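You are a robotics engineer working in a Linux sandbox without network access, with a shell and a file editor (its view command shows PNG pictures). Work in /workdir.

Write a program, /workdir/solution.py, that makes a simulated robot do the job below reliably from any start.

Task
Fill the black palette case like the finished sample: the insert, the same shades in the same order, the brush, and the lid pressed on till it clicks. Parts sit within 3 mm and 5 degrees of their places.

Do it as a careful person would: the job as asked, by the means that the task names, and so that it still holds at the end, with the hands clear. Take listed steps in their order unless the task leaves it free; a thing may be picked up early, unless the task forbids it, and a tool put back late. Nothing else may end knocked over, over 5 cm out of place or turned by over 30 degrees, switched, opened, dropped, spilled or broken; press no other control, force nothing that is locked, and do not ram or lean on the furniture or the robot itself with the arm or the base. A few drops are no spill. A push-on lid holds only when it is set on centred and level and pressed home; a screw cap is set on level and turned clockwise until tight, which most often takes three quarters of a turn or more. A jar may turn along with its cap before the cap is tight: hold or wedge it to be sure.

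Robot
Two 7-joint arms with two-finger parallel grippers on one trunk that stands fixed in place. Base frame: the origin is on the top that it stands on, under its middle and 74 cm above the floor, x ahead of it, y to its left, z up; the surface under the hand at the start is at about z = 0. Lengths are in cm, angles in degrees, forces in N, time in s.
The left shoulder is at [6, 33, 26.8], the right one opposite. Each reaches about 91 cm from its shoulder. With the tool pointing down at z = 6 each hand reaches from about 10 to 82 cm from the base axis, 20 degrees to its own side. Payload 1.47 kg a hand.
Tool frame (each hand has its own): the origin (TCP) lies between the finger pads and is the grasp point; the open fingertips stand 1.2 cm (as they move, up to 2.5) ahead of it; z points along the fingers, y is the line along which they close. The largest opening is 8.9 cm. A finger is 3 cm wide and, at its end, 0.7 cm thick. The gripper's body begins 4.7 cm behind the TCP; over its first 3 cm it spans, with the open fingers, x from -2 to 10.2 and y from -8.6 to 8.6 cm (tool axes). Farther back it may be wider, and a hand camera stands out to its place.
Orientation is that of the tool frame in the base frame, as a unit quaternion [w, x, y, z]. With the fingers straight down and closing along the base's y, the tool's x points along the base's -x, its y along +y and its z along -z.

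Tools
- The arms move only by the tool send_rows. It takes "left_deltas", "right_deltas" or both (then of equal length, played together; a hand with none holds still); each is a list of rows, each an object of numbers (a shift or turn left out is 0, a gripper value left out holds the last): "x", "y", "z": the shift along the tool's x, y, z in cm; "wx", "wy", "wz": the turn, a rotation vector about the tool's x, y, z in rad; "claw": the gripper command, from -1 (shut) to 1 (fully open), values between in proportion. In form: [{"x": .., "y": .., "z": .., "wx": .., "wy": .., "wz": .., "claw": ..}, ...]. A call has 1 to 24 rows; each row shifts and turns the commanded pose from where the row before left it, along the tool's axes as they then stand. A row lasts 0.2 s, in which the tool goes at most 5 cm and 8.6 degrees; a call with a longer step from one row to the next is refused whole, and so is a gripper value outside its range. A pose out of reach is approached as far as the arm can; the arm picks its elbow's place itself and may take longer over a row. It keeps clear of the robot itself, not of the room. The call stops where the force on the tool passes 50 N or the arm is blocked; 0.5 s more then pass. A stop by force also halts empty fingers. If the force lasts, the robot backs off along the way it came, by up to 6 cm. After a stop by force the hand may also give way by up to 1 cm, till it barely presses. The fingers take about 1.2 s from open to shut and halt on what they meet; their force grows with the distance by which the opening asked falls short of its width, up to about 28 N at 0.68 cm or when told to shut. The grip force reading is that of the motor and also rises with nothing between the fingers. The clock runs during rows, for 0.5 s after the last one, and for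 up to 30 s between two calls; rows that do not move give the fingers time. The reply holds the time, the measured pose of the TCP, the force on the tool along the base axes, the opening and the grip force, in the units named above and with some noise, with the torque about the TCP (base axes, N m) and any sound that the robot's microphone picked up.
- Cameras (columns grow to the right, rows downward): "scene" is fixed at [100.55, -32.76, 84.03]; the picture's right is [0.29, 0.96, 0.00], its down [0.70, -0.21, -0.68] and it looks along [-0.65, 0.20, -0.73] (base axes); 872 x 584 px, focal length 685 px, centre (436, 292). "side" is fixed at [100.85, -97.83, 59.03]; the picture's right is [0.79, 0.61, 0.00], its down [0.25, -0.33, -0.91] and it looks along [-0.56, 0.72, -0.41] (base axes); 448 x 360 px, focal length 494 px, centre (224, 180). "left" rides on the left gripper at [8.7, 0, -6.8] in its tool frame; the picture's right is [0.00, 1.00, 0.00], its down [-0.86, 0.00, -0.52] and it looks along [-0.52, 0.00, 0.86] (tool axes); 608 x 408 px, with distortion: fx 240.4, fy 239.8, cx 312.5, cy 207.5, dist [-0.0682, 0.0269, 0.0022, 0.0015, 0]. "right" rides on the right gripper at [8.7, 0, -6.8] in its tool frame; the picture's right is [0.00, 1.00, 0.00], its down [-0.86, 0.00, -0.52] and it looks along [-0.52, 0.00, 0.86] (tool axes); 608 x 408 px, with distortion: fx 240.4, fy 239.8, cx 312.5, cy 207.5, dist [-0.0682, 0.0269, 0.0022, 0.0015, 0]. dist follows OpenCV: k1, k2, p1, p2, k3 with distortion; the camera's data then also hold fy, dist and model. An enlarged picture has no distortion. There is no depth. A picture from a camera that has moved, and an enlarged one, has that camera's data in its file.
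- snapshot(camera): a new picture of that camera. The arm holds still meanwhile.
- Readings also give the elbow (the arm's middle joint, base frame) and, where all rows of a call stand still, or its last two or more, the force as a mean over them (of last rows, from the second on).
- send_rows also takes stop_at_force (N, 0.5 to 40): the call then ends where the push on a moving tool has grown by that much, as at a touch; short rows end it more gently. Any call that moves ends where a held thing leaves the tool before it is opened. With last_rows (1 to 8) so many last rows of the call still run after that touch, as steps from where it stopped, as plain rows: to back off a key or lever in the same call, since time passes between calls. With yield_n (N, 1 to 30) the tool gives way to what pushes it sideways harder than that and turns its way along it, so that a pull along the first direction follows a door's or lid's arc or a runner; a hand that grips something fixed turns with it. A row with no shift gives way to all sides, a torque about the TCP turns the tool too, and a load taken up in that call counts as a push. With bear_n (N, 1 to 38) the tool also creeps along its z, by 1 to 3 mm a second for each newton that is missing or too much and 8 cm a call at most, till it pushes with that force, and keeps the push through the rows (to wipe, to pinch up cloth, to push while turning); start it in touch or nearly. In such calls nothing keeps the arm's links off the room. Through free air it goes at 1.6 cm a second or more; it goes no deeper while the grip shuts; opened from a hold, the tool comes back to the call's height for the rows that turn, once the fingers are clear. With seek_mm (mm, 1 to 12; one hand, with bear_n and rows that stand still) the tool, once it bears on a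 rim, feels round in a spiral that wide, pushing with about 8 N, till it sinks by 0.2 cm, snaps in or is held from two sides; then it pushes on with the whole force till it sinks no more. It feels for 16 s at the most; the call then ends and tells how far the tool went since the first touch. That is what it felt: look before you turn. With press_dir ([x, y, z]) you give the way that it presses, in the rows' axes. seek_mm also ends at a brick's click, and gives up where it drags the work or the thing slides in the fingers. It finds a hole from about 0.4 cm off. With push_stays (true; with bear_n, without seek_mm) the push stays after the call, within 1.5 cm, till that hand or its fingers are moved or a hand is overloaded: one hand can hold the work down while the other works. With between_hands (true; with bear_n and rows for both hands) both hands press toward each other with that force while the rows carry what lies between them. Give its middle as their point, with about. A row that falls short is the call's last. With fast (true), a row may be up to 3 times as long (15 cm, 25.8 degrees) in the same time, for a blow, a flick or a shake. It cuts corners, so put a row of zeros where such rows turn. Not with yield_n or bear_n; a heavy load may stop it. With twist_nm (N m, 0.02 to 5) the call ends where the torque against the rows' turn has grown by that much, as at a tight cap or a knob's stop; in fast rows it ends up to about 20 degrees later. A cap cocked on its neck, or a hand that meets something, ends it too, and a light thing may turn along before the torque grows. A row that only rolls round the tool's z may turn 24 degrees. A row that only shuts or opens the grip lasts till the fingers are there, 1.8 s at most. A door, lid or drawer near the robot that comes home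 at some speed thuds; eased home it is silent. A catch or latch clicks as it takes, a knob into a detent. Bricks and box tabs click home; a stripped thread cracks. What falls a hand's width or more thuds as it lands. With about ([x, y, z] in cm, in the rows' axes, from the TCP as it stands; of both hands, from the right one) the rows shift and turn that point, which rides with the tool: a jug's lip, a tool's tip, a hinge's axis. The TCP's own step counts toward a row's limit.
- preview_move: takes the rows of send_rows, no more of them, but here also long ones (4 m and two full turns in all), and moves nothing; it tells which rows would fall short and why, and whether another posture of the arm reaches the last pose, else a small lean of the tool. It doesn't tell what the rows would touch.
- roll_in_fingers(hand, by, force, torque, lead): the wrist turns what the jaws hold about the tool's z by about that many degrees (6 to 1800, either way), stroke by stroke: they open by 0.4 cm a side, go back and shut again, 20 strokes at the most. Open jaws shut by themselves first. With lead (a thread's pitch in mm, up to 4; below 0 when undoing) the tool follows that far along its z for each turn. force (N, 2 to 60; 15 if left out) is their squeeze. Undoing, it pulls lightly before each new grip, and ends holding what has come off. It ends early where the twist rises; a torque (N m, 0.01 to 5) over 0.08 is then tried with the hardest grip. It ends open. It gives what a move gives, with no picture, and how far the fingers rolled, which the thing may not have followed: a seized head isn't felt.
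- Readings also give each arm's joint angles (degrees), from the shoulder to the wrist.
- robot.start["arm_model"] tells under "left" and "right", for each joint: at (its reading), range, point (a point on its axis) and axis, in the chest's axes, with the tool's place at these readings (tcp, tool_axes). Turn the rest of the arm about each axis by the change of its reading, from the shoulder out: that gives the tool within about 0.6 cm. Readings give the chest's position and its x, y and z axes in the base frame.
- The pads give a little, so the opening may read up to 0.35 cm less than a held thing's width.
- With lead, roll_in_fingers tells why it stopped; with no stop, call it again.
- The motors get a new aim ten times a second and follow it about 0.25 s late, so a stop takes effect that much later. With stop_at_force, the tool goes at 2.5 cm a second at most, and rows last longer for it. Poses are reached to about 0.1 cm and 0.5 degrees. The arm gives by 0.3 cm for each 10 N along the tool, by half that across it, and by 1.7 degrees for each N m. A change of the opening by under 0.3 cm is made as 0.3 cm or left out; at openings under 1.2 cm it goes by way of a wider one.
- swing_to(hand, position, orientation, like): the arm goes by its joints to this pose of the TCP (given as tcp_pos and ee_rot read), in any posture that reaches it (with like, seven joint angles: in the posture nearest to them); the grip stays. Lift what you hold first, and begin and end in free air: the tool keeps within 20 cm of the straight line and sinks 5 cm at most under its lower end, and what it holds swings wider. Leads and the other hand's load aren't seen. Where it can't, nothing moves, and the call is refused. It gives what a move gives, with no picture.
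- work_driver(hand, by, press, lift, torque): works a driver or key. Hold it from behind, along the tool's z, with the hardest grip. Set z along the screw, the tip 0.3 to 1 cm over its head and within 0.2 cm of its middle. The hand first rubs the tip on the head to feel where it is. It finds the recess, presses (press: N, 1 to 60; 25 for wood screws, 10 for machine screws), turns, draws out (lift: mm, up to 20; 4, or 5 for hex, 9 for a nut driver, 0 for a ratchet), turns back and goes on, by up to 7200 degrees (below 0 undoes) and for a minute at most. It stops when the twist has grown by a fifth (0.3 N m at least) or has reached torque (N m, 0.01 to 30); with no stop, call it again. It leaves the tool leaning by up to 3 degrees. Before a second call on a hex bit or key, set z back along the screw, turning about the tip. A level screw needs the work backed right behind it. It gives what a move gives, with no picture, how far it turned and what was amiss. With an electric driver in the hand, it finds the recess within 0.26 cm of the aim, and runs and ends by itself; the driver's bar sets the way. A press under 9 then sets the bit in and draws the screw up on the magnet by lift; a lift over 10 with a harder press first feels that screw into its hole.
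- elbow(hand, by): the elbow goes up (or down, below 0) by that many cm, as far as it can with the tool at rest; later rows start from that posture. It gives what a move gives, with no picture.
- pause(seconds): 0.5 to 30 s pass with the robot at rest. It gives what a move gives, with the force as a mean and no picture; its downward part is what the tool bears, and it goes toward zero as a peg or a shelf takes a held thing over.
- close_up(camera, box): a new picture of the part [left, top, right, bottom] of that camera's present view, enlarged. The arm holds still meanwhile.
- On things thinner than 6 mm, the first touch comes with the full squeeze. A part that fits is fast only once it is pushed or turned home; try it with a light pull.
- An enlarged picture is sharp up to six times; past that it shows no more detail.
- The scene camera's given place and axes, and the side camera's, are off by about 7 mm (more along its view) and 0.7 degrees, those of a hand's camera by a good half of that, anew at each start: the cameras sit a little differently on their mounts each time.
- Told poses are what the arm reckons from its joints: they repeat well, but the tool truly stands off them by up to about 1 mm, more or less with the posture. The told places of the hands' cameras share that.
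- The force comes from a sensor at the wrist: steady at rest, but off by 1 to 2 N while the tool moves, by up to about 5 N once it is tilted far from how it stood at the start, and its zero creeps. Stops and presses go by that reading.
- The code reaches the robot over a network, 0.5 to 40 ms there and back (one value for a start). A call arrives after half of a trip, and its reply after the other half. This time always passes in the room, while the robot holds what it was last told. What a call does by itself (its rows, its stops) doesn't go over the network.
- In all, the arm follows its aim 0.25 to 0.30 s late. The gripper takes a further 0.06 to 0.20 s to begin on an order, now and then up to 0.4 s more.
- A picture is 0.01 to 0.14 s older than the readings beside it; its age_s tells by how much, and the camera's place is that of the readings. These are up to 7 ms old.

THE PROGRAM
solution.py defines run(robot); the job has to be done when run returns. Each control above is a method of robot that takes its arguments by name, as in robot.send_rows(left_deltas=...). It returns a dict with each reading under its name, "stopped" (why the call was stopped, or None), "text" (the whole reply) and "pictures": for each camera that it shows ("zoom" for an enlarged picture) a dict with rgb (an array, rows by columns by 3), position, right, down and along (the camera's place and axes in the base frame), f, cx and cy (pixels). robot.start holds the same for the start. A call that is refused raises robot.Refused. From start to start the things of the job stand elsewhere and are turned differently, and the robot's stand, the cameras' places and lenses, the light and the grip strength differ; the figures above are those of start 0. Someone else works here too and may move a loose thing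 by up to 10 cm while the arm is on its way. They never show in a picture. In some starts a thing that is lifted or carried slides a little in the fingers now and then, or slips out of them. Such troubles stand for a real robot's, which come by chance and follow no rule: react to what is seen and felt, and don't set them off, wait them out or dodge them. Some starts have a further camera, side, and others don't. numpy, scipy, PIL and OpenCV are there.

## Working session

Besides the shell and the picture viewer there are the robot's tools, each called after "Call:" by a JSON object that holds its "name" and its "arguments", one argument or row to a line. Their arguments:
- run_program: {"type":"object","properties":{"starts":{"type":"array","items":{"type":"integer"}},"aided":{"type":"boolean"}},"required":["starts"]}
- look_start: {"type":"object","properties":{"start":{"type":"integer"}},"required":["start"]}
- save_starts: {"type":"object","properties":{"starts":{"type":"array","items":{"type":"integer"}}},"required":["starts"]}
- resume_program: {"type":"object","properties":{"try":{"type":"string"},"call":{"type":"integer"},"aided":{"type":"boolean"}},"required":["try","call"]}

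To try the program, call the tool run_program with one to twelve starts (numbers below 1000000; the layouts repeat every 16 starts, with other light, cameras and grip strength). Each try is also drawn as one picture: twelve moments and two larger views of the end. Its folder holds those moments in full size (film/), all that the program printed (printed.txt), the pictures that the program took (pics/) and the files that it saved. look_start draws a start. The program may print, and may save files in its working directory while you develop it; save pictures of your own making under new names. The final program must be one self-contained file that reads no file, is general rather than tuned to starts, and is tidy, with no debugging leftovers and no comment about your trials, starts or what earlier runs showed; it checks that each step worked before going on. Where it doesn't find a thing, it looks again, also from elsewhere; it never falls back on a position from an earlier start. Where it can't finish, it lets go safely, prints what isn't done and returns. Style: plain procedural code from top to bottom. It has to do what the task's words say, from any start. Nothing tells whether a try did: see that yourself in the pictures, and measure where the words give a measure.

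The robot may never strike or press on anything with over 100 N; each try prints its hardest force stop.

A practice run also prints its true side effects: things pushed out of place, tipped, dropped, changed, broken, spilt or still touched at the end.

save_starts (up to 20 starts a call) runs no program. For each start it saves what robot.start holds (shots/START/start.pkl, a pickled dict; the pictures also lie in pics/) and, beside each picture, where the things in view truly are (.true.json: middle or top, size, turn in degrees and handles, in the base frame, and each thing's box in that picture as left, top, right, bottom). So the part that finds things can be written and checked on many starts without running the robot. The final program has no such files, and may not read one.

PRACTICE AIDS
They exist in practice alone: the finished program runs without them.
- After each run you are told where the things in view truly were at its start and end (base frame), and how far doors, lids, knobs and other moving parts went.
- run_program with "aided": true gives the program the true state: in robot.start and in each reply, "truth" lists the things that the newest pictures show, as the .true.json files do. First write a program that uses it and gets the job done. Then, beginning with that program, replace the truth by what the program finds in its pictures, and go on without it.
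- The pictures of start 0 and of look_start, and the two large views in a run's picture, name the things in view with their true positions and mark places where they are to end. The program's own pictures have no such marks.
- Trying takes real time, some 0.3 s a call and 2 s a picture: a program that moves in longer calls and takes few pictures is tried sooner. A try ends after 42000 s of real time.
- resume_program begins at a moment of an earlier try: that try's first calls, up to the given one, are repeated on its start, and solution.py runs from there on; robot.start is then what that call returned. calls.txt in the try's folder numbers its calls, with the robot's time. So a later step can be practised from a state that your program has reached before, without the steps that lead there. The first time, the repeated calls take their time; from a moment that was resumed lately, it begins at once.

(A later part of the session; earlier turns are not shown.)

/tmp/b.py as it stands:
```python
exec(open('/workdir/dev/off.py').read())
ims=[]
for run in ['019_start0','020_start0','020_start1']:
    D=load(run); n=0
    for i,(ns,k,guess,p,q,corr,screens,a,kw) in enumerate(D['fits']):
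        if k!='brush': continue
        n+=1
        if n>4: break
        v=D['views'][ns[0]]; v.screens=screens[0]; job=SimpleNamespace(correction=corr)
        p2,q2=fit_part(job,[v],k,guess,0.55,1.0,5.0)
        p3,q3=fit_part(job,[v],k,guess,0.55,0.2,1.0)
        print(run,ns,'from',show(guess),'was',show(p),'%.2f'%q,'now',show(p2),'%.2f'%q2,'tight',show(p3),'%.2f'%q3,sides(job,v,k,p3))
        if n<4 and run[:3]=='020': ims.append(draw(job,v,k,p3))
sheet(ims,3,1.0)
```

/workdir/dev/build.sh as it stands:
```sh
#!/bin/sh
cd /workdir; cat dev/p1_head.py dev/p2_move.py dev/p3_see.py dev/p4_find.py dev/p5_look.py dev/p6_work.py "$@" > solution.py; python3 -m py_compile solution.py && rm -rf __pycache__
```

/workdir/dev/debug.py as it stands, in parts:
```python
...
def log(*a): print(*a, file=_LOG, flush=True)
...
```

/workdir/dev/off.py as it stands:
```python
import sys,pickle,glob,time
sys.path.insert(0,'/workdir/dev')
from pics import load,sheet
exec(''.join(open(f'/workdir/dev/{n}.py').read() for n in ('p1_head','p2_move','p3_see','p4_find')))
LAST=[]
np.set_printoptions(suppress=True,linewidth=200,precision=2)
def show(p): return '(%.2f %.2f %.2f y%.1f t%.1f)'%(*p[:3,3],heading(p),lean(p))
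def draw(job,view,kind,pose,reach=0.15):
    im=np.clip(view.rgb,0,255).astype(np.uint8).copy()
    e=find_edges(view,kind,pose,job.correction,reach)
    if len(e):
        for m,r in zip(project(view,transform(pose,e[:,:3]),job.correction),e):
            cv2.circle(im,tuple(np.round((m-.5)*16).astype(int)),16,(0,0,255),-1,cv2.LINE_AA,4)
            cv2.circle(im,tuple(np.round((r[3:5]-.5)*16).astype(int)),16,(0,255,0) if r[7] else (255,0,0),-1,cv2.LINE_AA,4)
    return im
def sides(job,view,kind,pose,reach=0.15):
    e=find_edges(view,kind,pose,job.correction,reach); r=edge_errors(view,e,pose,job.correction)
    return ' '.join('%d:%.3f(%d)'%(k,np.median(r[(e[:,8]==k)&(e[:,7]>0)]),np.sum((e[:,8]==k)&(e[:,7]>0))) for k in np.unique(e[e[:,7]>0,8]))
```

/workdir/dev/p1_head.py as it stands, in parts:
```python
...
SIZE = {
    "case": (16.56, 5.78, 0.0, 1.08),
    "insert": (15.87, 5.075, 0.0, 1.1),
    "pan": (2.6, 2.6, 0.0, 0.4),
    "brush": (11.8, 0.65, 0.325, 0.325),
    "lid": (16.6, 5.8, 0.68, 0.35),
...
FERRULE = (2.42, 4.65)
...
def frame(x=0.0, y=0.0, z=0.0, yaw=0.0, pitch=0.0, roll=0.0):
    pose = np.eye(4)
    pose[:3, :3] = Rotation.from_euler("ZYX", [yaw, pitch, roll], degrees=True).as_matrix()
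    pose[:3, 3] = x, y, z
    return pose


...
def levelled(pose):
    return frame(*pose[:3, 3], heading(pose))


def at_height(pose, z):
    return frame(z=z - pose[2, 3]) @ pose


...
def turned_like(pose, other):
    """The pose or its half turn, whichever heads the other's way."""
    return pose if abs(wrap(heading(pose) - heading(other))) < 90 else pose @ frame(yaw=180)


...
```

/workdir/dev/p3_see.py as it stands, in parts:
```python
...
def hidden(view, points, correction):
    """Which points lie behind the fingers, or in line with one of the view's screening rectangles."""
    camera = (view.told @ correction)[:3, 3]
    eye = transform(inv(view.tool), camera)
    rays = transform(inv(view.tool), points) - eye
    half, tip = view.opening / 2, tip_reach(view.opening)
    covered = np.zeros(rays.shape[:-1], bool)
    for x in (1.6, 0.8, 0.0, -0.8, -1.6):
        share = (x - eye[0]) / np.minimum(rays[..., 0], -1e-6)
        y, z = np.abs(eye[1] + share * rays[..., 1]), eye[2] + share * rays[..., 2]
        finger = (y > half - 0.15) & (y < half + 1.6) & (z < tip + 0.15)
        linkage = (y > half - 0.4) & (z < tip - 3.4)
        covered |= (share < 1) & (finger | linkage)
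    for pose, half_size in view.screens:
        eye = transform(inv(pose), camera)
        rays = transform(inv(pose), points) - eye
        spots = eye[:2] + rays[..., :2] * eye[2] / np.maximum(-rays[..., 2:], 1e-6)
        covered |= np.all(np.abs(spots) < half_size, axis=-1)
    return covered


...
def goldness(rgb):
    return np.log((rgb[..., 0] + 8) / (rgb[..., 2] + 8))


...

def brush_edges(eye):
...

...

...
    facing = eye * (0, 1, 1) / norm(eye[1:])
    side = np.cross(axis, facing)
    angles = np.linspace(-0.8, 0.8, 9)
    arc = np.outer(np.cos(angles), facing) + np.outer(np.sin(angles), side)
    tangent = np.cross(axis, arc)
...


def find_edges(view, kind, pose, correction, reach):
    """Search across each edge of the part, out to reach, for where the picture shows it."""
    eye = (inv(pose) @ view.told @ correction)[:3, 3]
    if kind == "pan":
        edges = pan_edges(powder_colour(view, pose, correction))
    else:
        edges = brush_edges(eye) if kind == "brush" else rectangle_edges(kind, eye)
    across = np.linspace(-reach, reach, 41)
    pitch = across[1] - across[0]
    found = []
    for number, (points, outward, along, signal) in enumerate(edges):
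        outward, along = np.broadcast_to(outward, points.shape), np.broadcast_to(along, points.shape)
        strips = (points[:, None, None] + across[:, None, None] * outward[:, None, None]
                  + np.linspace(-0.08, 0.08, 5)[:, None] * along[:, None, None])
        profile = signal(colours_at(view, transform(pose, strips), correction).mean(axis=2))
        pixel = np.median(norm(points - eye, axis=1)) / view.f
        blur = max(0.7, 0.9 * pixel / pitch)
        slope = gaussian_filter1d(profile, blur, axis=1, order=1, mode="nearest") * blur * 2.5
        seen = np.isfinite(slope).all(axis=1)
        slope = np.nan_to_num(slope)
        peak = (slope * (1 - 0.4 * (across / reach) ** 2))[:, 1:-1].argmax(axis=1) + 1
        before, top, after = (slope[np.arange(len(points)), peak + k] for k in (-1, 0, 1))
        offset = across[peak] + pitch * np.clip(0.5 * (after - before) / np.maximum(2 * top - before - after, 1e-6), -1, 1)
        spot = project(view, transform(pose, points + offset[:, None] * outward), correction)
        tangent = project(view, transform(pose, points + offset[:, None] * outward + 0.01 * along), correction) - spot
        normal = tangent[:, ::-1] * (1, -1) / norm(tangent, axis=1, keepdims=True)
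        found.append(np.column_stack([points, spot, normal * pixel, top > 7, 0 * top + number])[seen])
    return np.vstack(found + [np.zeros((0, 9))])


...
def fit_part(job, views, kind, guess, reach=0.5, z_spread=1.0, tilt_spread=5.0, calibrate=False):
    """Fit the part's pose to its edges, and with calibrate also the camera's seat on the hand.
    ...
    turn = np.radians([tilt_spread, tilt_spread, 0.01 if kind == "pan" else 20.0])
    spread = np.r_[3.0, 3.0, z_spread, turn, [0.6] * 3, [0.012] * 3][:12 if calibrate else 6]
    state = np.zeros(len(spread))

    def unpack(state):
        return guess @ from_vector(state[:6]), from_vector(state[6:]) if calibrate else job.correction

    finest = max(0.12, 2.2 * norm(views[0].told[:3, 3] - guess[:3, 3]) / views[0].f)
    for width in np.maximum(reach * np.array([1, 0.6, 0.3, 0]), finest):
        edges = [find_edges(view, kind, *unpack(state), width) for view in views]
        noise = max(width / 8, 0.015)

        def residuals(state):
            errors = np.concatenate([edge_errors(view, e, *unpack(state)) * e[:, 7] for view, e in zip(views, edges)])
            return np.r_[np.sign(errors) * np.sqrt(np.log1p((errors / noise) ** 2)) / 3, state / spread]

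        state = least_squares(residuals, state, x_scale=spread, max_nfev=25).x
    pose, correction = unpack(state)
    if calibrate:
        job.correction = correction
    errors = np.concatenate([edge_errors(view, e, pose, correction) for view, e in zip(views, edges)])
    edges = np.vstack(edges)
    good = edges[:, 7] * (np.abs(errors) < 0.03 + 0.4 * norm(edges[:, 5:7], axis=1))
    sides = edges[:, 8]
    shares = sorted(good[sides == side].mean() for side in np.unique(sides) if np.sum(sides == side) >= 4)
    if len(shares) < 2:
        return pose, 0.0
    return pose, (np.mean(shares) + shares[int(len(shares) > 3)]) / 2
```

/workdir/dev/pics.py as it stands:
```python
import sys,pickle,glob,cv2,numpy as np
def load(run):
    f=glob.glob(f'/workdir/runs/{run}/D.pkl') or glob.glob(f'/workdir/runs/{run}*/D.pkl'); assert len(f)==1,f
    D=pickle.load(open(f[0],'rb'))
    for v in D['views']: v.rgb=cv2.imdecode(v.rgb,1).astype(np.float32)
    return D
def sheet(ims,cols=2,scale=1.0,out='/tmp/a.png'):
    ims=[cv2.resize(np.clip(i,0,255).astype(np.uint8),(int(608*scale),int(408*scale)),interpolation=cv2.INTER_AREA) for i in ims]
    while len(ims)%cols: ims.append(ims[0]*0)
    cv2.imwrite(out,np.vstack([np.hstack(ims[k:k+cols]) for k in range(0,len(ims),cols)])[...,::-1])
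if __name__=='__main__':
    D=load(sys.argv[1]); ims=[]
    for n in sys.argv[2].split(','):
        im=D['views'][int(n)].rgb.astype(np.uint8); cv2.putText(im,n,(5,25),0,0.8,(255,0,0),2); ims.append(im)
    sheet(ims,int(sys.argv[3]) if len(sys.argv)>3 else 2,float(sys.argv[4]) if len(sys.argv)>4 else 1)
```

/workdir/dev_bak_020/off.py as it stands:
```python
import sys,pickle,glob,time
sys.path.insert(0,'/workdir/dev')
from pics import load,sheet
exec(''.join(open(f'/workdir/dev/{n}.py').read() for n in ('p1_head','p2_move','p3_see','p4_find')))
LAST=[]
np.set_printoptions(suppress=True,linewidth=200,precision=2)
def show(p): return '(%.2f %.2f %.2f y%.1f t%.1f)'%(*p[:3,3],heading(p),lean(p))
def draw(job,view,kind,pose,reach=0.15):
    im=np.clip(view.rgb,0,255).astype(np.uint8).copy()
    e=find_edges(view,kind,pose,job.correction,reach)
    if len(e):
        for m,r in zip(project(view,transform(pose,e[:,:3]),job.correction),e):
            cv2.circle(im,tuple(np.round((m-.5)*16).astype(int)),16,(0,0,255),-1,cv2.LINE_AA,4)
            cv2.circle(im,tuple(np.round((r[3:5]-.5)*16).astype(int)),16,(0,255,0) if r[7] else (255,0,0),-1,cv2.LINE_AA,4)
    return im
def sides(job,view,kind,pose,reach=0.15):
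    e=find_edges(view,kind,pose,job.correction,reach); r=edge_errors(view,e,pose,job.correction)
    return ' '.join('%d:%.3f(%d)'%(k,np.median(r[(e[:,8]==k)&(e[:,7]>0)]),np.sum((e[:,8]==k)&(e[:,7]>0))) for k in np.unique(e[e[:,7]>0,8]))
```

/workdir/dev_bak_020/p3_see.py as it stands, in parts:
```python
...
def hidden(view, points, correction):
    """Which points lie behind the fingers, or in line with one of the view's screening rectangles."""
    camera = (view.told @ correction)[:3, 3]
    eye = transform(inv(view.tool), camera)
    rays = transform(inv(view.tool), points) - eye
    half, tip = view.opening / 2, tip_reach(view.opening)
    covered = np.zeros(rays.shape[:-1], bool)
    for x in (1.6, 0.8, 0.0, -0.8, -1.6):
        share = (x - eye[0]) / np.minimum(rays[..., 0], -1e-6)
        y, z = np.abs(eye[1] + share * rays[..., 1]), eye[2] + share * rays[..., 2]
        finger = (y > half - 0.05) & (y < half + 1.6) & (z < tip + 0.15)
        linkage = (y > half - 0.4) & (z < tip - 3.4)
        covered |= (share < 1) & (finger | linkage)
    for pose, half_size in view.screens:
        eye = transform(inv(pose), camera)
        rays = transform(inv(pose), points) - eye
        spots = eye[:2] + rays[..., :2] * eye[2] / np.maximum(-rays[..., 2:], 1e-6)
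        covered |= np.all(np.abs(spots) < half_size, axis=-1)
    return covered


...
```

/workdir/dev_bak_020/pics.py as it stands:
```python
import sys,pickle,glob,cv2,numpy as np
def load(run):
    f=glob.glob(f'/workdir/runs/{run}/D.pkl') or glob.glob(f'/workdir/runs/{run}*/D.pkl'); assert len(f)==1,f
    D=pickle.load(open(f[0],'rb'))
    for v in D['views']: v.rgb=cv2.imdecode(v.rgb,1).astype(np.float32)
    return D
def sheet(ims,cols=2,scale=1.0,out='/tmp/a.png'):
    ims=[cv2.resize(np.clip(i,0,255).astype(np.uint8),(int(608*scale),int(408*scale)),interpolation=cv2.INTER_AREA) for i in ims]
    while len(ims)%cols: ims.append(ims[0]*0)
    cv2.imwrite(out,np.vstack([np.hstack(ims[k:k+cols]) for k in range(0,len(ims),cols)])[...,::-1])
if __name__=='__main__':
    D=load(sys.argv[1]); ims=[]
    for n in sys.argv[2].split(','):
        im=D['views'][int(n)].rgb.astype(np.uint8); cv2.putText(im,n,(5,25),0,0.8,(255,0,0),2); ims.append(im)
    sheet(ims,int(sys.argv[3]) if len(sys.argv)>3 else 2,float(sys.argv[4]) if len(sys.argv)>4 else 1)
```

View /tmp/a.png

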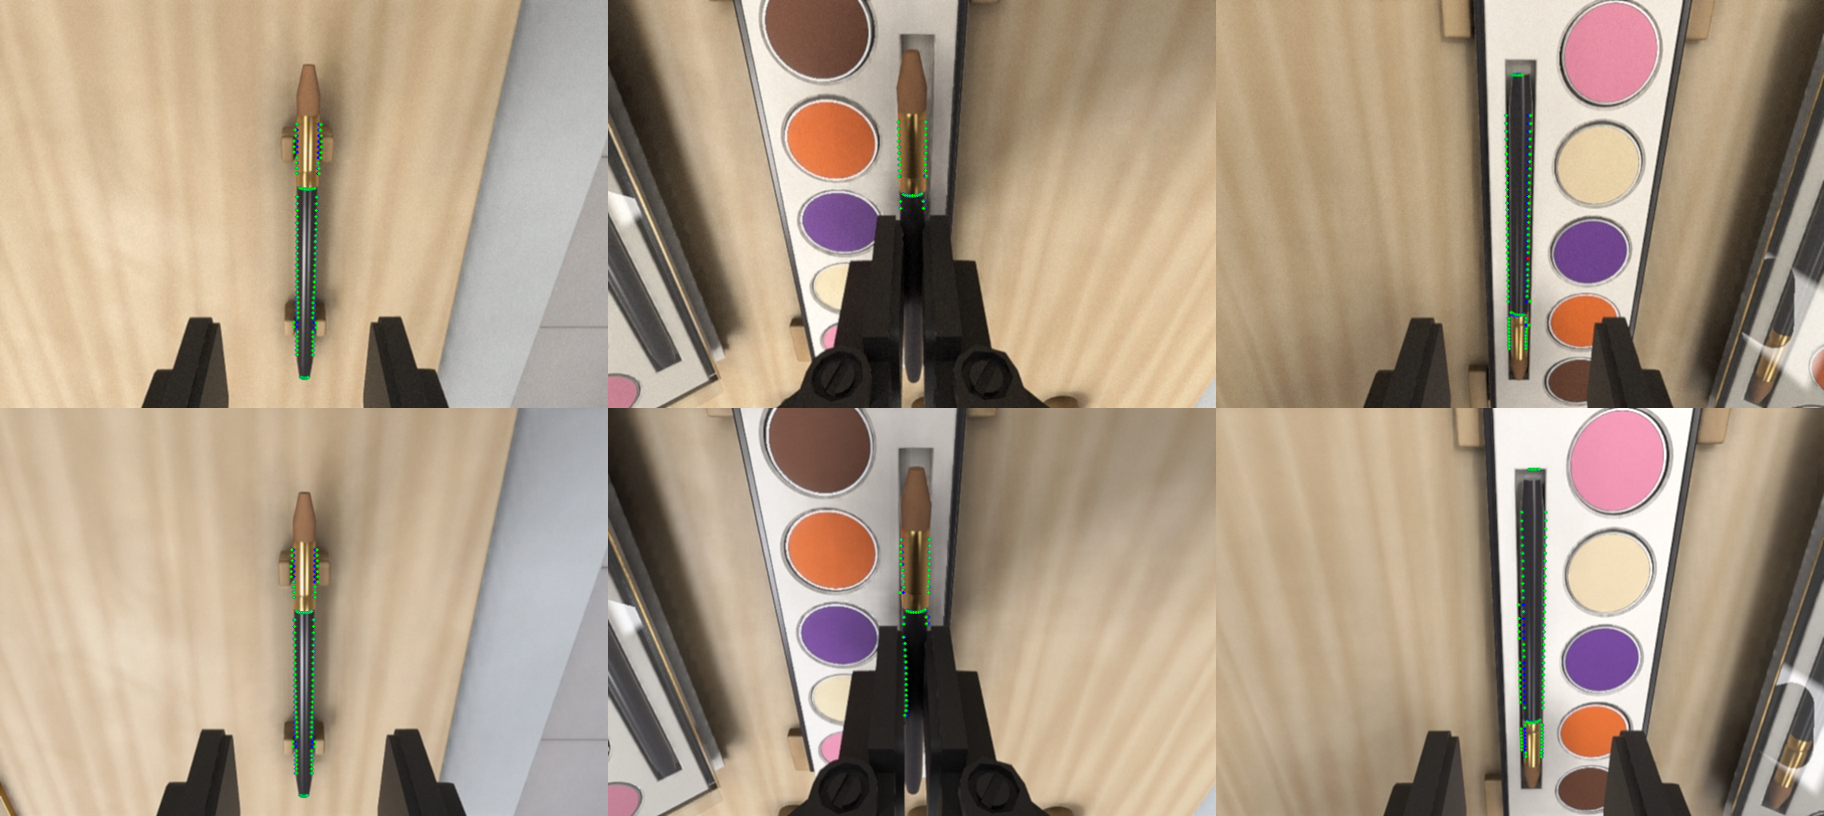

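```bash
cd /workdir; python3 - <<'EOF'
def sub(f, a, b):
    s=open(f).read(); assert s.count(a)==1,(f,a,s.count(a)); open(f,'w').write(s.replace(a,b))
def block(f, start, end, new):
    s=open(f).read(); i=s.index(start); j=s.index(end,i) if end else len(s); open(f,'w').write(s[:i]+new+s[j:])
sub('dev/p3_see.py','''def lightness(rgb):
    return 40 * np.log(rgb[..., 0] + 8)


''','')
sub('dev/p3_see.py','finger = (y > half - 0.05)','finger = (y > half - 0.15)')
block('dev/p3_see.py','def brush_edges','def find_edges','''def brush_edges(eye):
    """Both flanks of the handle and its ferrule, the handle's end, and where the two meet."""
    def past_the_black(rgb):
        light = np.minimum.accumulate(np.log(rgb[:, ::-1, 0] + 8), axis=1)[:, ::-1]
        return 40 * np.minimum(light, light[:, :1] + 0.7)

    def flank(rgb):
        return np.where(stations[:, None] < FERRULE[0], past_the_black(rgb), -100 * goldness(rgb))

    radius, end, axis = SIZE["brush"][1] / 2, -SIZE["brush"][0] / 2, np.array([1.0, 0, 0])
    stations = np.r_[np.linspace(-4.8, FERRULE[0] - 0.4, 30), np.linspace(FERRULE[0] + 0.4, FERRULE[1] - 0.3, 8)]
    facing = eye * (0, 1, 1) / norm(eye[1:])
    side = np.cross(axis, facing)
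    angles = np.linspace(-0.8, 0.8, 9)
    arc = np.outer(np.cos(angles), facing) + np.outer(np.sin(angles), side)
    tangent = np.cross(axis, arc)
    return [(np.outer(stations, axis) + radius * side, side, axis, flank),
            (np.outer(stations, axis) - radius * side, -side, axis, flank),
            (FERRULE[0] * axis + radius * arc, axis, tangent, lambda rgb: rgb[..., 0] - rgb[..., 2]),
            (end * axis + 0.2 * arc * np.sign(eye[0] - end), -axis, tangent, past_the_black)]


''')
EOF
python3 /tmp/b.py
```

```text
020_start0 [49] from (30.51 6.49 2.10 y135.0 t0.0) was (30.72 6.45 1.97 y135.3 t0.7) 0.69 now (30.98 6.22 1.31 y135.2 t3.7) 0.80 tight (30.69 6.47 2.03 y135.2 t0.0) 0.81 0:-0.007(36) 1:0.039(38) 2:-0.001(9) 3:-0.000(9)
020_start0 [50] from (38.89 -14.93 3.89 y135.5 t0.4) was (38.79 -14.97 3.92 y135.5 t0.3) 1.00 now (38.80 -14.93 3.95 y136.1 t0.3) 0.87 tight (38.83 -14.95 3.91 y136.1 t0.3) 0.87 0:0.001(10) 1:0.000(10) 2:-0.002(9)
020_start0 [52] from (38.90 -14.92 2.33 y135.4 t0.0) was (39.10 -15.22 3.24 y135.3 t6.0) 0.95 now (38.58 -14.89 2.28 y135.3 t1.2) 0.90 tight (38.62 -14.83 2.24 y134.2 t0.3) 0.70 0:0.074(31) 1:-0.030(38) 2:0.009(9) 3:-0.003(9)
020_start0 [53] from (39.10 -15.22 3.24 y135.3 t6.0) was (39.45 -15.69 4.58 y135.4 t17.5) 0.61 now (39.29 -15.52 4.06 y135.4 t13.4) 0.95 tight (39.05 -15.30 3.31 y135.4 t6.1) 0.88 0:0.080(38) 1:-0.003(38) 2:0.002(9) 3:-0.001(9)
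020_start1 [49] from (33.97 3.33 2.05 y135.0 t0.0) was (34.39 2.95 1.88 y135.0 t1.0) 0.64 now (34.61 2.73 1.33 y134.9 t3.4) 0.83 tight (34.33 2.99 1.99 y134.8 t0.1) 0.78 0:-0.007(37) 1:0.033(38) 2:-0.002(9) 3:0.002(9)
020_start1 [50] from (42.44 -18.50 3.85 y135.2 t0.3) was (42.40 -18.24 4.18 y135.2 t0.7) 0.87 now (42.55 -18.29 3.98 y136.0 t0.9) 0.85 tight (42.62 -18.37 3.87 y135.8 t0.3) 0.77 0:0.002(10) 1:-0.015(10) 2:-0.002(9)
020_start1 [52] from (42.50 -18.34 2.27 y135.0 t0.0) was (42.64 -18.59 2.74 y134.9 t2.4) 0.97 now (42.83 -18.61 3.16 y134.9 t7.9) 0.94 tight (42.46 -18.21 2.18 y135.1 t0.4) 0.90 0:0.006(38) 1:-0.070(38) 2:0.013(9) 3:-0.005(9)
```

View /tmp/a.png

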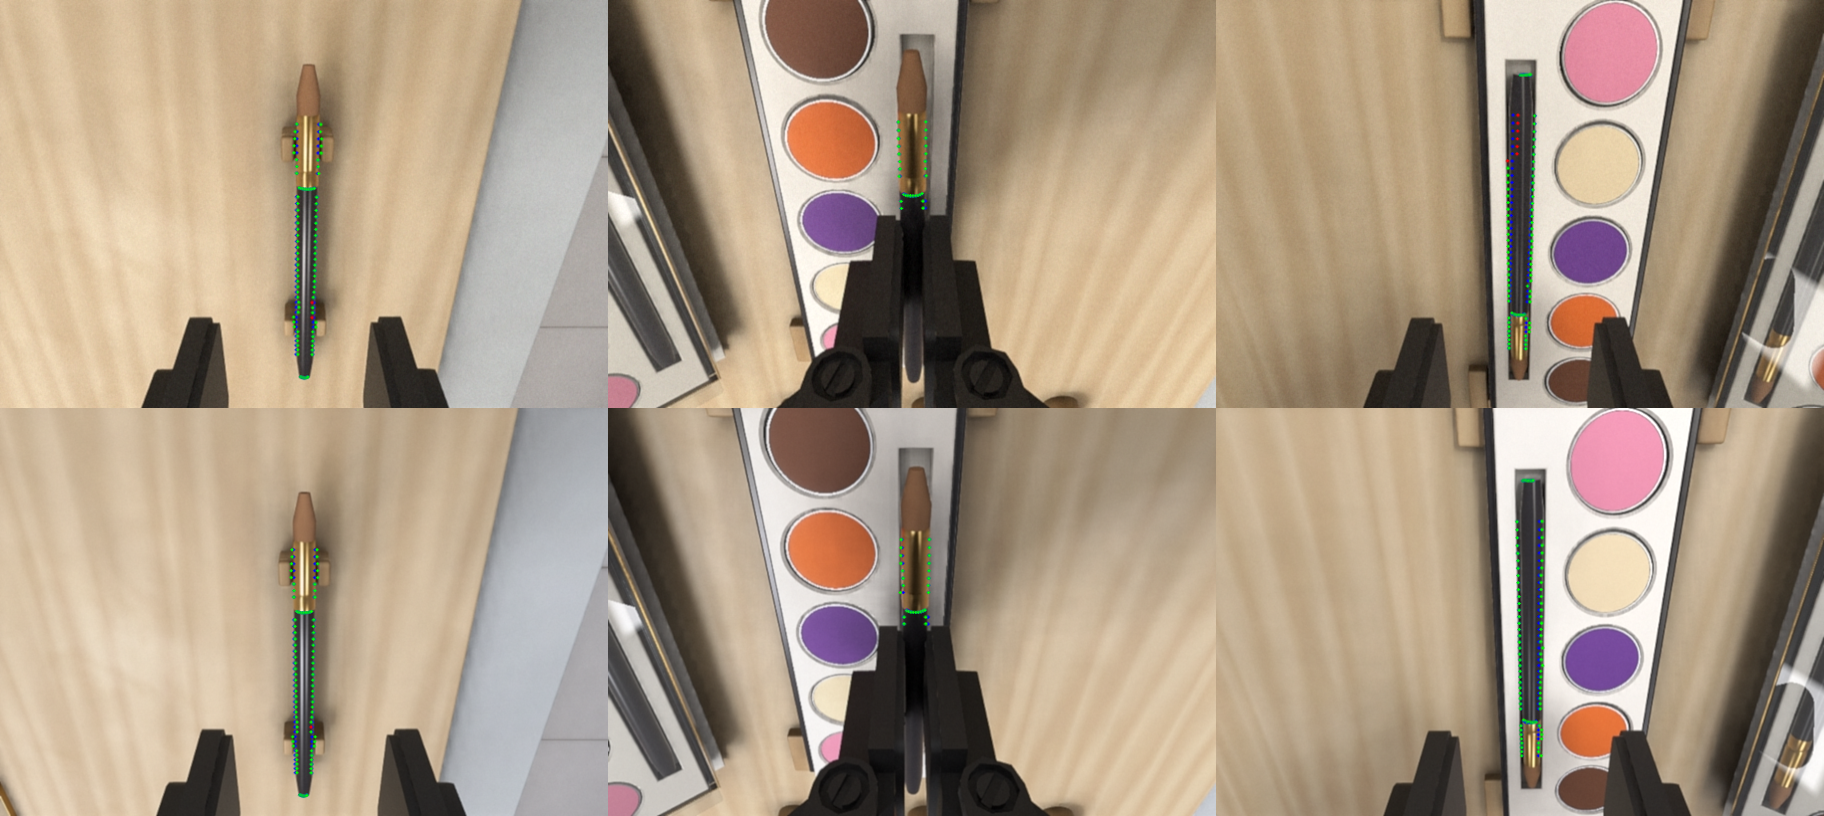

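```bash
cd /workdir; cat > dev/ed.py <<'EOF'
def sub(f, a, b):
    f='/workdir/dev/'+f+'.py'; s=open(f).read(); assert s.count(a)==1,(f,a,s.count(a)); open(f,'w').write(s.replace(a,b))
def block(f, start, end, new):
    f='/workdir/dev/'+f+'.py'; s=open(f).read(); assert s.count(start)==1,(f,start); i=s.index(start); j=s.index(end,i) if end else len(s); open(f,'w').write(s[:i]+new+s[j:])
EOF
python3 - <<'EOF'
exec(open('/workdir/dev/ed.py').read())
sub('p3_see','FERRULE[0], past_the_black(rgb), -100','FERRULE[0], rgb[..., 0], -100')
sub('p3_see','''    for width in np.maximum(reach * np.array([1, 0.6, 0.3, 0]), finest):
        edges = [find_edges(view, kind, *unpack(state), width) for view in views]
        noise = max(width / 8, 0.015)
''','''    # Shadows blur the round brush's outline.
    slack = 0.1 if kind == "brush" else 0.03
    for width in np.maximum(reach * np.array([1, 0.6, 0.3, 0]), max(finest, 2 * slack)):
        edges = [find_edges(view, kind, *unpack(state), width) for view in views]
        noise = max(width / 8, slack / 2)
''')
sub('p3_see','(np.abs(errors) < 0.03 + 0.4','(np.abs(errors) < slack + 0.4')
EOF
python3 /tmp/b.py; python3 dev/pics.py 020_start1 53,54,55,56,57,58 3 1.0; grep -n -A70 'fit_in lid' runs/020_start1/log.txt | grep -v send | head -50
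```

```text
020_start0 [49] from (30.51 6.49 2.10 y135.0 t0.0) was (30.72 6.45 1.97 y135.3 t0.7) 0.69 now (30.67 6.50 2.10 y135.3 t0.3) 1.00 tight (30.67 6.49 2.08 y135.3 t0.1) 1.00 0:-0.005(38) 1:0.003(38) 2:0.002(9) 3:-0.004(9)
020_start0 [50] from (38.89 -14.93 3.89 y135.5 t0.4) was (38.79 -14.97 3.92 y135.5 t0.3) 1.00 now (38.77 -14.90 4.01 y136.0 t0.3) 0.87 tight (38.81 -14.98 3.90 y135.6 t0.4) 0.93 0:0.003(10) 1:-0.007(10) 2:-0.000(9)
020_start0 [52] from (38.90 -14.92 2.33 y135.4 t0.0) was (39.10 -15.22 3.24 y135.3 t6.0) 0.95 now (38.71 -14.80 2.37 y135.6 t2.1) 0.89 tight (38.68 -14.77 2.27 y135.7 t0.2) 0.89 0:0.016(38) 1:-0.063(38) 2:0.029(9) 3:-0.009(9)
020_start0 [53] from (39.10 -15.22 3.24 y135.3 t6.0) was (39.45 -15.69 4.58 y135.4 t17.5) 0.61 now (39.23 -15.43 3.83 y135.2 t11.1) 1.00 tight (39.11 -15.25 3.31 y135.5 t6.0) 0.94 0:0.029(38) 1:-0.108(38) 2:0.008(9) 3:-0.002(9)
020_start1 [49] from (33.97 3.33 2.05 y135.0 t0.0) was (34.39 2.95 1.88 y135.0 t1.0) 0.64 now (34.31 3.02 2.06 y135.0 t0.2) 1.00 tight (34.31 3.02 2.04 y135.0 t0.1) 1.00 0:-0.006(38) 1:0.004(38) 2:-0.000(9) 3:-0.001(9)
020_start1 [50] from (42.44 -18.50 3.85 y135.2 t0.3) was (42.40 -18.24 4.18 y135.2 t0.7) 0.87 now (42.43 -18.29 4.11 y134.9 t0.5) 1.00 tight (42.59 -18.41 3.87 y135.2 t0.3) 0.93 0:0.013(10) 1:-0.039(10) 2:0.001(9)
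020_start1 [52] from (42.50 -18.34 2.27 y135.0 t0.0) was (42.64 -18.59 2.74 y134.9 t2.4) 0.97 now (42.64 -18.55 2.69 y134.6 t1.5) 0.90 tight (42.36 -18.31 2.20 y134.6 t0.2) 0.89 0:0.015(38) 1:-0.017(38) 2:0.027(9) 3:-0.002(9)
488:> fit_in lid
489-> locate case
490-  open 8.78 -> 8.84 0.1 F [0.0, -0.4, -0.6] (42.00 -18.07 9.47 y-45.3 t0.2)
492-    fit#46 case [53] from (41.29 -19.54 1.95 y134.9 t0.3) -> (41.34 -19.52 2.01 y135.1 t1.0) q1.00
493-< locate case  (41.34 -19.52 2.01 y135.1 t1.0) t524
494-> locate lid
495-  open 8.80 -> 8.84 0.1 F [0.0, -0.5, -0.5] (40.82 -19.24 9.15 y-45.3 t0.2)
499-    fit#47 lid [54] from (23.86 -17.46 1.20 y46.0 t0.0) -> (23.91 -17.41 1.41 y45.9 t0.3) q1.00
500-< locate lid  (23.91 -17.41 1.41 y45.9 t0.3) t531
501-> pick_up lid 
502-  open 6.50 -> 6.51 0.1 F [-0.1, -0.6, -0.5] (23.59 -17.84 8.90 y46.1 t0.3)
511-  open 5.00 -> 5.8 27.4 F [-0.1, -0.3, -0.3] (27.06 -14.15 3.49 y45.9 t0.5)
513-< pick_up lid  True (-4.50 0.00 2.07 y0.0 t0.0) t546
514-> set_in lid
516-< set_in lid True  t548
517-> locate lid
518-  open 8.80 -> 8.84 0.0 F [0.1, -0.4, -0.2] (27.03 -14.18 9.32 y45.9 t0.5)
520-    fit#48 lid [55] from (23.89 -17.40 1.20 y45.9 t0.0) -> (23.75 -17.23 1.43 y46.8 t0.1) q1.00
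521-< locate lid  (23.75 -17.23 1.43 y46.8 t0.1) t552
522-> pick_up lid 
523-  open 6.50 -> 6.45 0.0 F [-0.1, -0.2, -0.1] (23.65 -17.90 9.02 y46.1 t0.3)
532-  open 5.00 -> 5.8 27.1 F [0.0, -0.4, 0.2] (26.85 -13.94 3.62 y46.7 t0.3)
534-< pick_up lid  True (-4.50 0.00 2.18 y-0.0 t0.0) t567
535-> set_in lid
539-> measure_load lid
540-    fit#49 lid [56] from (42.06 -8.24 3.89 y-44.7 t0.3) -> (42.10 -8.22 3.92 y-44.5 t0.3) q0.86
541-< measure_load lid True (-4.47 -0.06 2.15 y-0.2 t0.2) t573
542-> check_base lid
543-    fit#50 case [57] from (41.34 -19.52 2.01 y135.1 t1.0) -> (41.20 -19.51 2.01 y133.5 t1.0) q0.00
544-< check_base lid False (41.34 -19.52 2.01 y135.1 t1.0) t574
545-< set_in lid False  t574
546-> put_back 
558-> let_go 
```

View /tmp/a.png

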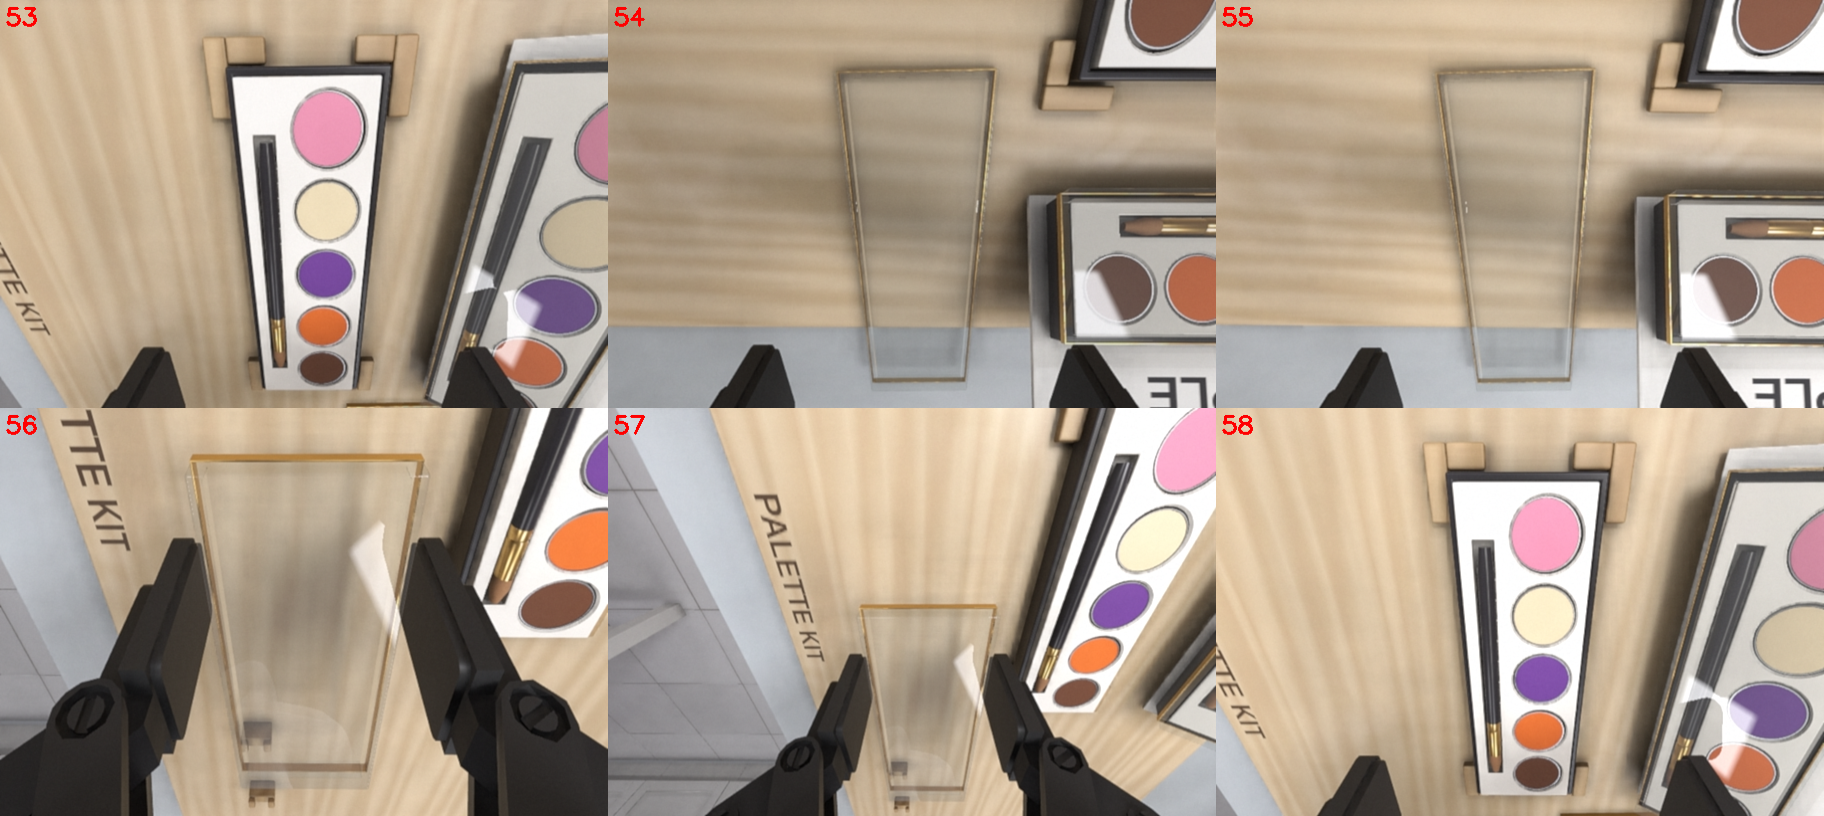

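```bash
cd /workdir; cat > /tmp/c.py <<'EOF'
exec(open('/workdir/dev/off.py').read())
D=load('020_start1'); ims=[]
rim=2.0
print([l for l in open('/workdir/runs/020_start1/log.txt') if l.startswith('< feel')])
for i,(ns,k,guess,p,q,corr,screens,a,kw) in enumerate(D['fits']):
    if k=='insert' and ns[0]>24 and len(ns)==1 or k=='case' and ns[0]>52:
        v=D['views'][ns[0]]; v.screens=screens[0]; job=SimpleNamespace(correction=corr)
        g=at_height(levelled(turned_like(guess,frame(yaw=135))),2.38)
        p2,q2=fit_part(job,[v],'insert',g,0.3,0.01,0.1)
        p3,q3=fit_part(job,[v],'insert',g,0.3,1,3)
        print(ns,k,'pinned',show(p2),'%.2f'%q2,sides(job,v,'insert',p2),'free',show(p3),'%.2f'%q3)
        if ns[0] in (57,53,51,48): ims.append(draw(job,v,'insert',p2))
sheet(ims,2,1.3)
EOF
python3 /tmp/c.py; cat runs/020_start1/*.txt | grep -i -m5 'insert.*\['
```

```text
['< feel_height   (np.float64(1.9524814801806039), array([-0.22, -0.05,  0.59,  0.1 , -0.41,  0.3 ])) t60\n']
[26] insert pinned (41.36 -19.60 2.39 y135.0 t0.0) 0.99 0:0.035(11) 1:-0.004(18) 2:-0.031(20) 3:0.008(17) free (41.36 -19.61 2.44 y134.9 t0.2) 1.00
[28] insert pinned (41.31 -19.59 2.39 y134.8 t0.1) 1.00 0:0.010(18) 1:-0.004(18) 2:-0.010(36) 3:0.023(36) free (41.32 -19.58 2.46 y134.9 t0.3) 1.00
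[31] insert pinned (41.31 -19.61 2.39 y134.9 t0.0) 1.00 0:0.039(11) 1:-0.002(18) 2:-0.006(19) 3:0.033(16) free (41.32 -19.60 2.44 y134.9 t0.2) 1.00
[33] insert pinned (41.31 -19.60 2.39 y135.0 t0.1) 1.00 0:0.014(18) 1:-0.005(18) 2:-0.026(36) 3:0.009(36) free (41.31 -19.61 2.46 y134.9 t0.3) 1.00
[36] insert pinned (41.33 -19.61 2.39 y134.9 t0.0) 1.00 0:0.025(11) 1:-0.003(18) 2:-0.010(17) 3:0.023(16) free (41.34 -19.61 2.43 y134.9 t0.3) 1.00
[38] insert pinned (41.34 -19.59 2.39 y134.9 t0.1) 1.00 0:0.015(18) 1:-0.005(18) 2:-0.023(36) 3:0.009(36) free (41.34 -19.60 2.45 y134.9 t0.3) 1.00
[41] insert pinned (41.32 -19.61 2.39 y134.9 t0.0) 1.00 0:0.025(11) 1:-0.003(18) 2:-0.007(19) 3:0.027(16) free (41.33 -19.61 2.43 y134.9 t0.5) 1.00
[43] insert pinned (41.40 -19.54 2.39 y134.7 t0.1) 0.97 0:0.033(18) 1:-0.003(18) 2:-0.007(36) 3:0.035(36) free (41.42 -19.53 2.49 y134.8 t0.4) 1.00
[46] insert pinned (41.41 -19.52 2.39 y134.8 t0.0) 1.00 0:0.015(11) 1:-0.003(18) 2:-0.007(19) 3:0.028(16) free (41.42 -19.52 2.43 y134.8 t0.4) 1.00
[48] insert pinned (41.37 -19.55 2.39 y134.8 t0.1) 1.00 0:0.016(18) 1:-0.003(18) 2:-0.011(36) 3:0.020(36) free (41.37 -19.54 2.46 y134.9 t0.3) 1.00
[51] insert pinned (41.36 -19.48 2.38 y134.8 t0.0) 0.96 0:-0.002(18) 2:-0.008(28) 3:0.016(16) free (41.38 -19.46 2.46 y135.0 t0.4) 1.00
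[53] case pinned (41.41 -19.50 2.39 y134.9 t0.1) 1.00 0:0.017(18) 1:-0.004(18) 2:-0.025(36) 3:0.009(36) free (41.41 -19.51 2.45 y134.9 t0.2) 1.00
[57] case pinned (40.35 -18.52 2.38 y135.3 t0.0) 0.28 2:-0.037(28) 3:0.025(22) free (41.37 -19.39 2.51 y135.0 t0.2) 1.00
[58] case pinned (41.42 -19.51 2.39 y134.8 t0.1) 0.98 0:0.032(18) 1:-0.004(18) 2:-0.008(36) 3:0.030(36) free (41.43 -19.50 2.48 y134.9 t0.3) 1.00
[61] case pinned (41.29 -19.42 2.38 y135.3 t0.0) 0.74 0:-0.001(5) 2:-0.041(28) 3:0.025(24) free (41.46 -19.45 2.51 y135.1 t0.3) 1.00
[62] case pinned (41.41 -19.50 2.39 y134.8 t0.1) 1.00 0:0.019(18) 1:-0.004(18) 2:-0.009(36) 3:0.024(36) free (41.42 -19.50 2.47 y134.9 t0.3) 1.00
[65] case pinned (41.29 -19.43 2.38 y135.2 t0.0) 0.86 0:0.002(5) 2:-0.031(29) 3:0.025(24) free (41.44 -19.46 2.47 y134.9 t0.3) 1.00
[66] case pinned (41.39 -19.50 2.39 y134.9 t0.1) 1.00 0:0.012(18) 1:-0.004(18) 2:-0.011(36) 3:0.019(36) free (41.40 -19.50 2.45 y134.9 t0.4) 1.00
[69] case pinned (40.43 -18.57 2.38 y135.2 t0.0) 0.30 2:-0.026(28) 3:0.023(22) free (41.39 -19.39 2.49 y135.0 t0.2) 1.00
[70] case pinned (41.41 -19.48 2.39 y134.9 t0.1) 1.00 0:0.008(18) 1:-0.003(18) 2:-0.011(36) 3:0.018(36) free (41.42 -19.47 2.45 y134.9 t0.3) 1.00
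[74] case pinned (40.43 -18.58 2.38 y135.2 t0.0) 0.30 2:-0.026(27) 3:0.023(22) free (41.38 -19.39 2.49 y134.9 t0.2) 1.00
[75] case pinned (41.42 -19.50 2.39 y134.9 t0.1) 1.00 0:0.012(18) 1:-0.004(18) 2:-0.023(36) 3:0.009(36) free (41.41 -19.51 2.46 y134.9 t0.3) 1.00
    fit#3 insert [13] from (34.88 -25.90 4.45 y134.0 t30.0) -> (34.82 -26.00 3.95 y134.9 t31.4) q1.00
    fit#4 insert [13] from (34.88 -25.90 5.25 y134.0 t30.0) -> (34.74 -26.07 4.78 y135.1 t32.3) q0.38
    fit#5 insert [13] from (33.89 -26.86 4.45 y-46.0 t30.0) -> (33.80 -27.02 4.05 y-44.9 t32.2) q0.45
    fit#6 insert [13] from (33.89 -26.86 5.25 y-46.0 t30.0) -> (34.07 -26.75 5.14 y-45.1 t30.0) q0.27
    fit#7 insert [15] from (34.82 -26.00 3.95 y134.9 t31.4) -> (35.01 -25.94 4.54 y134.8 t35.5) q0.98
```

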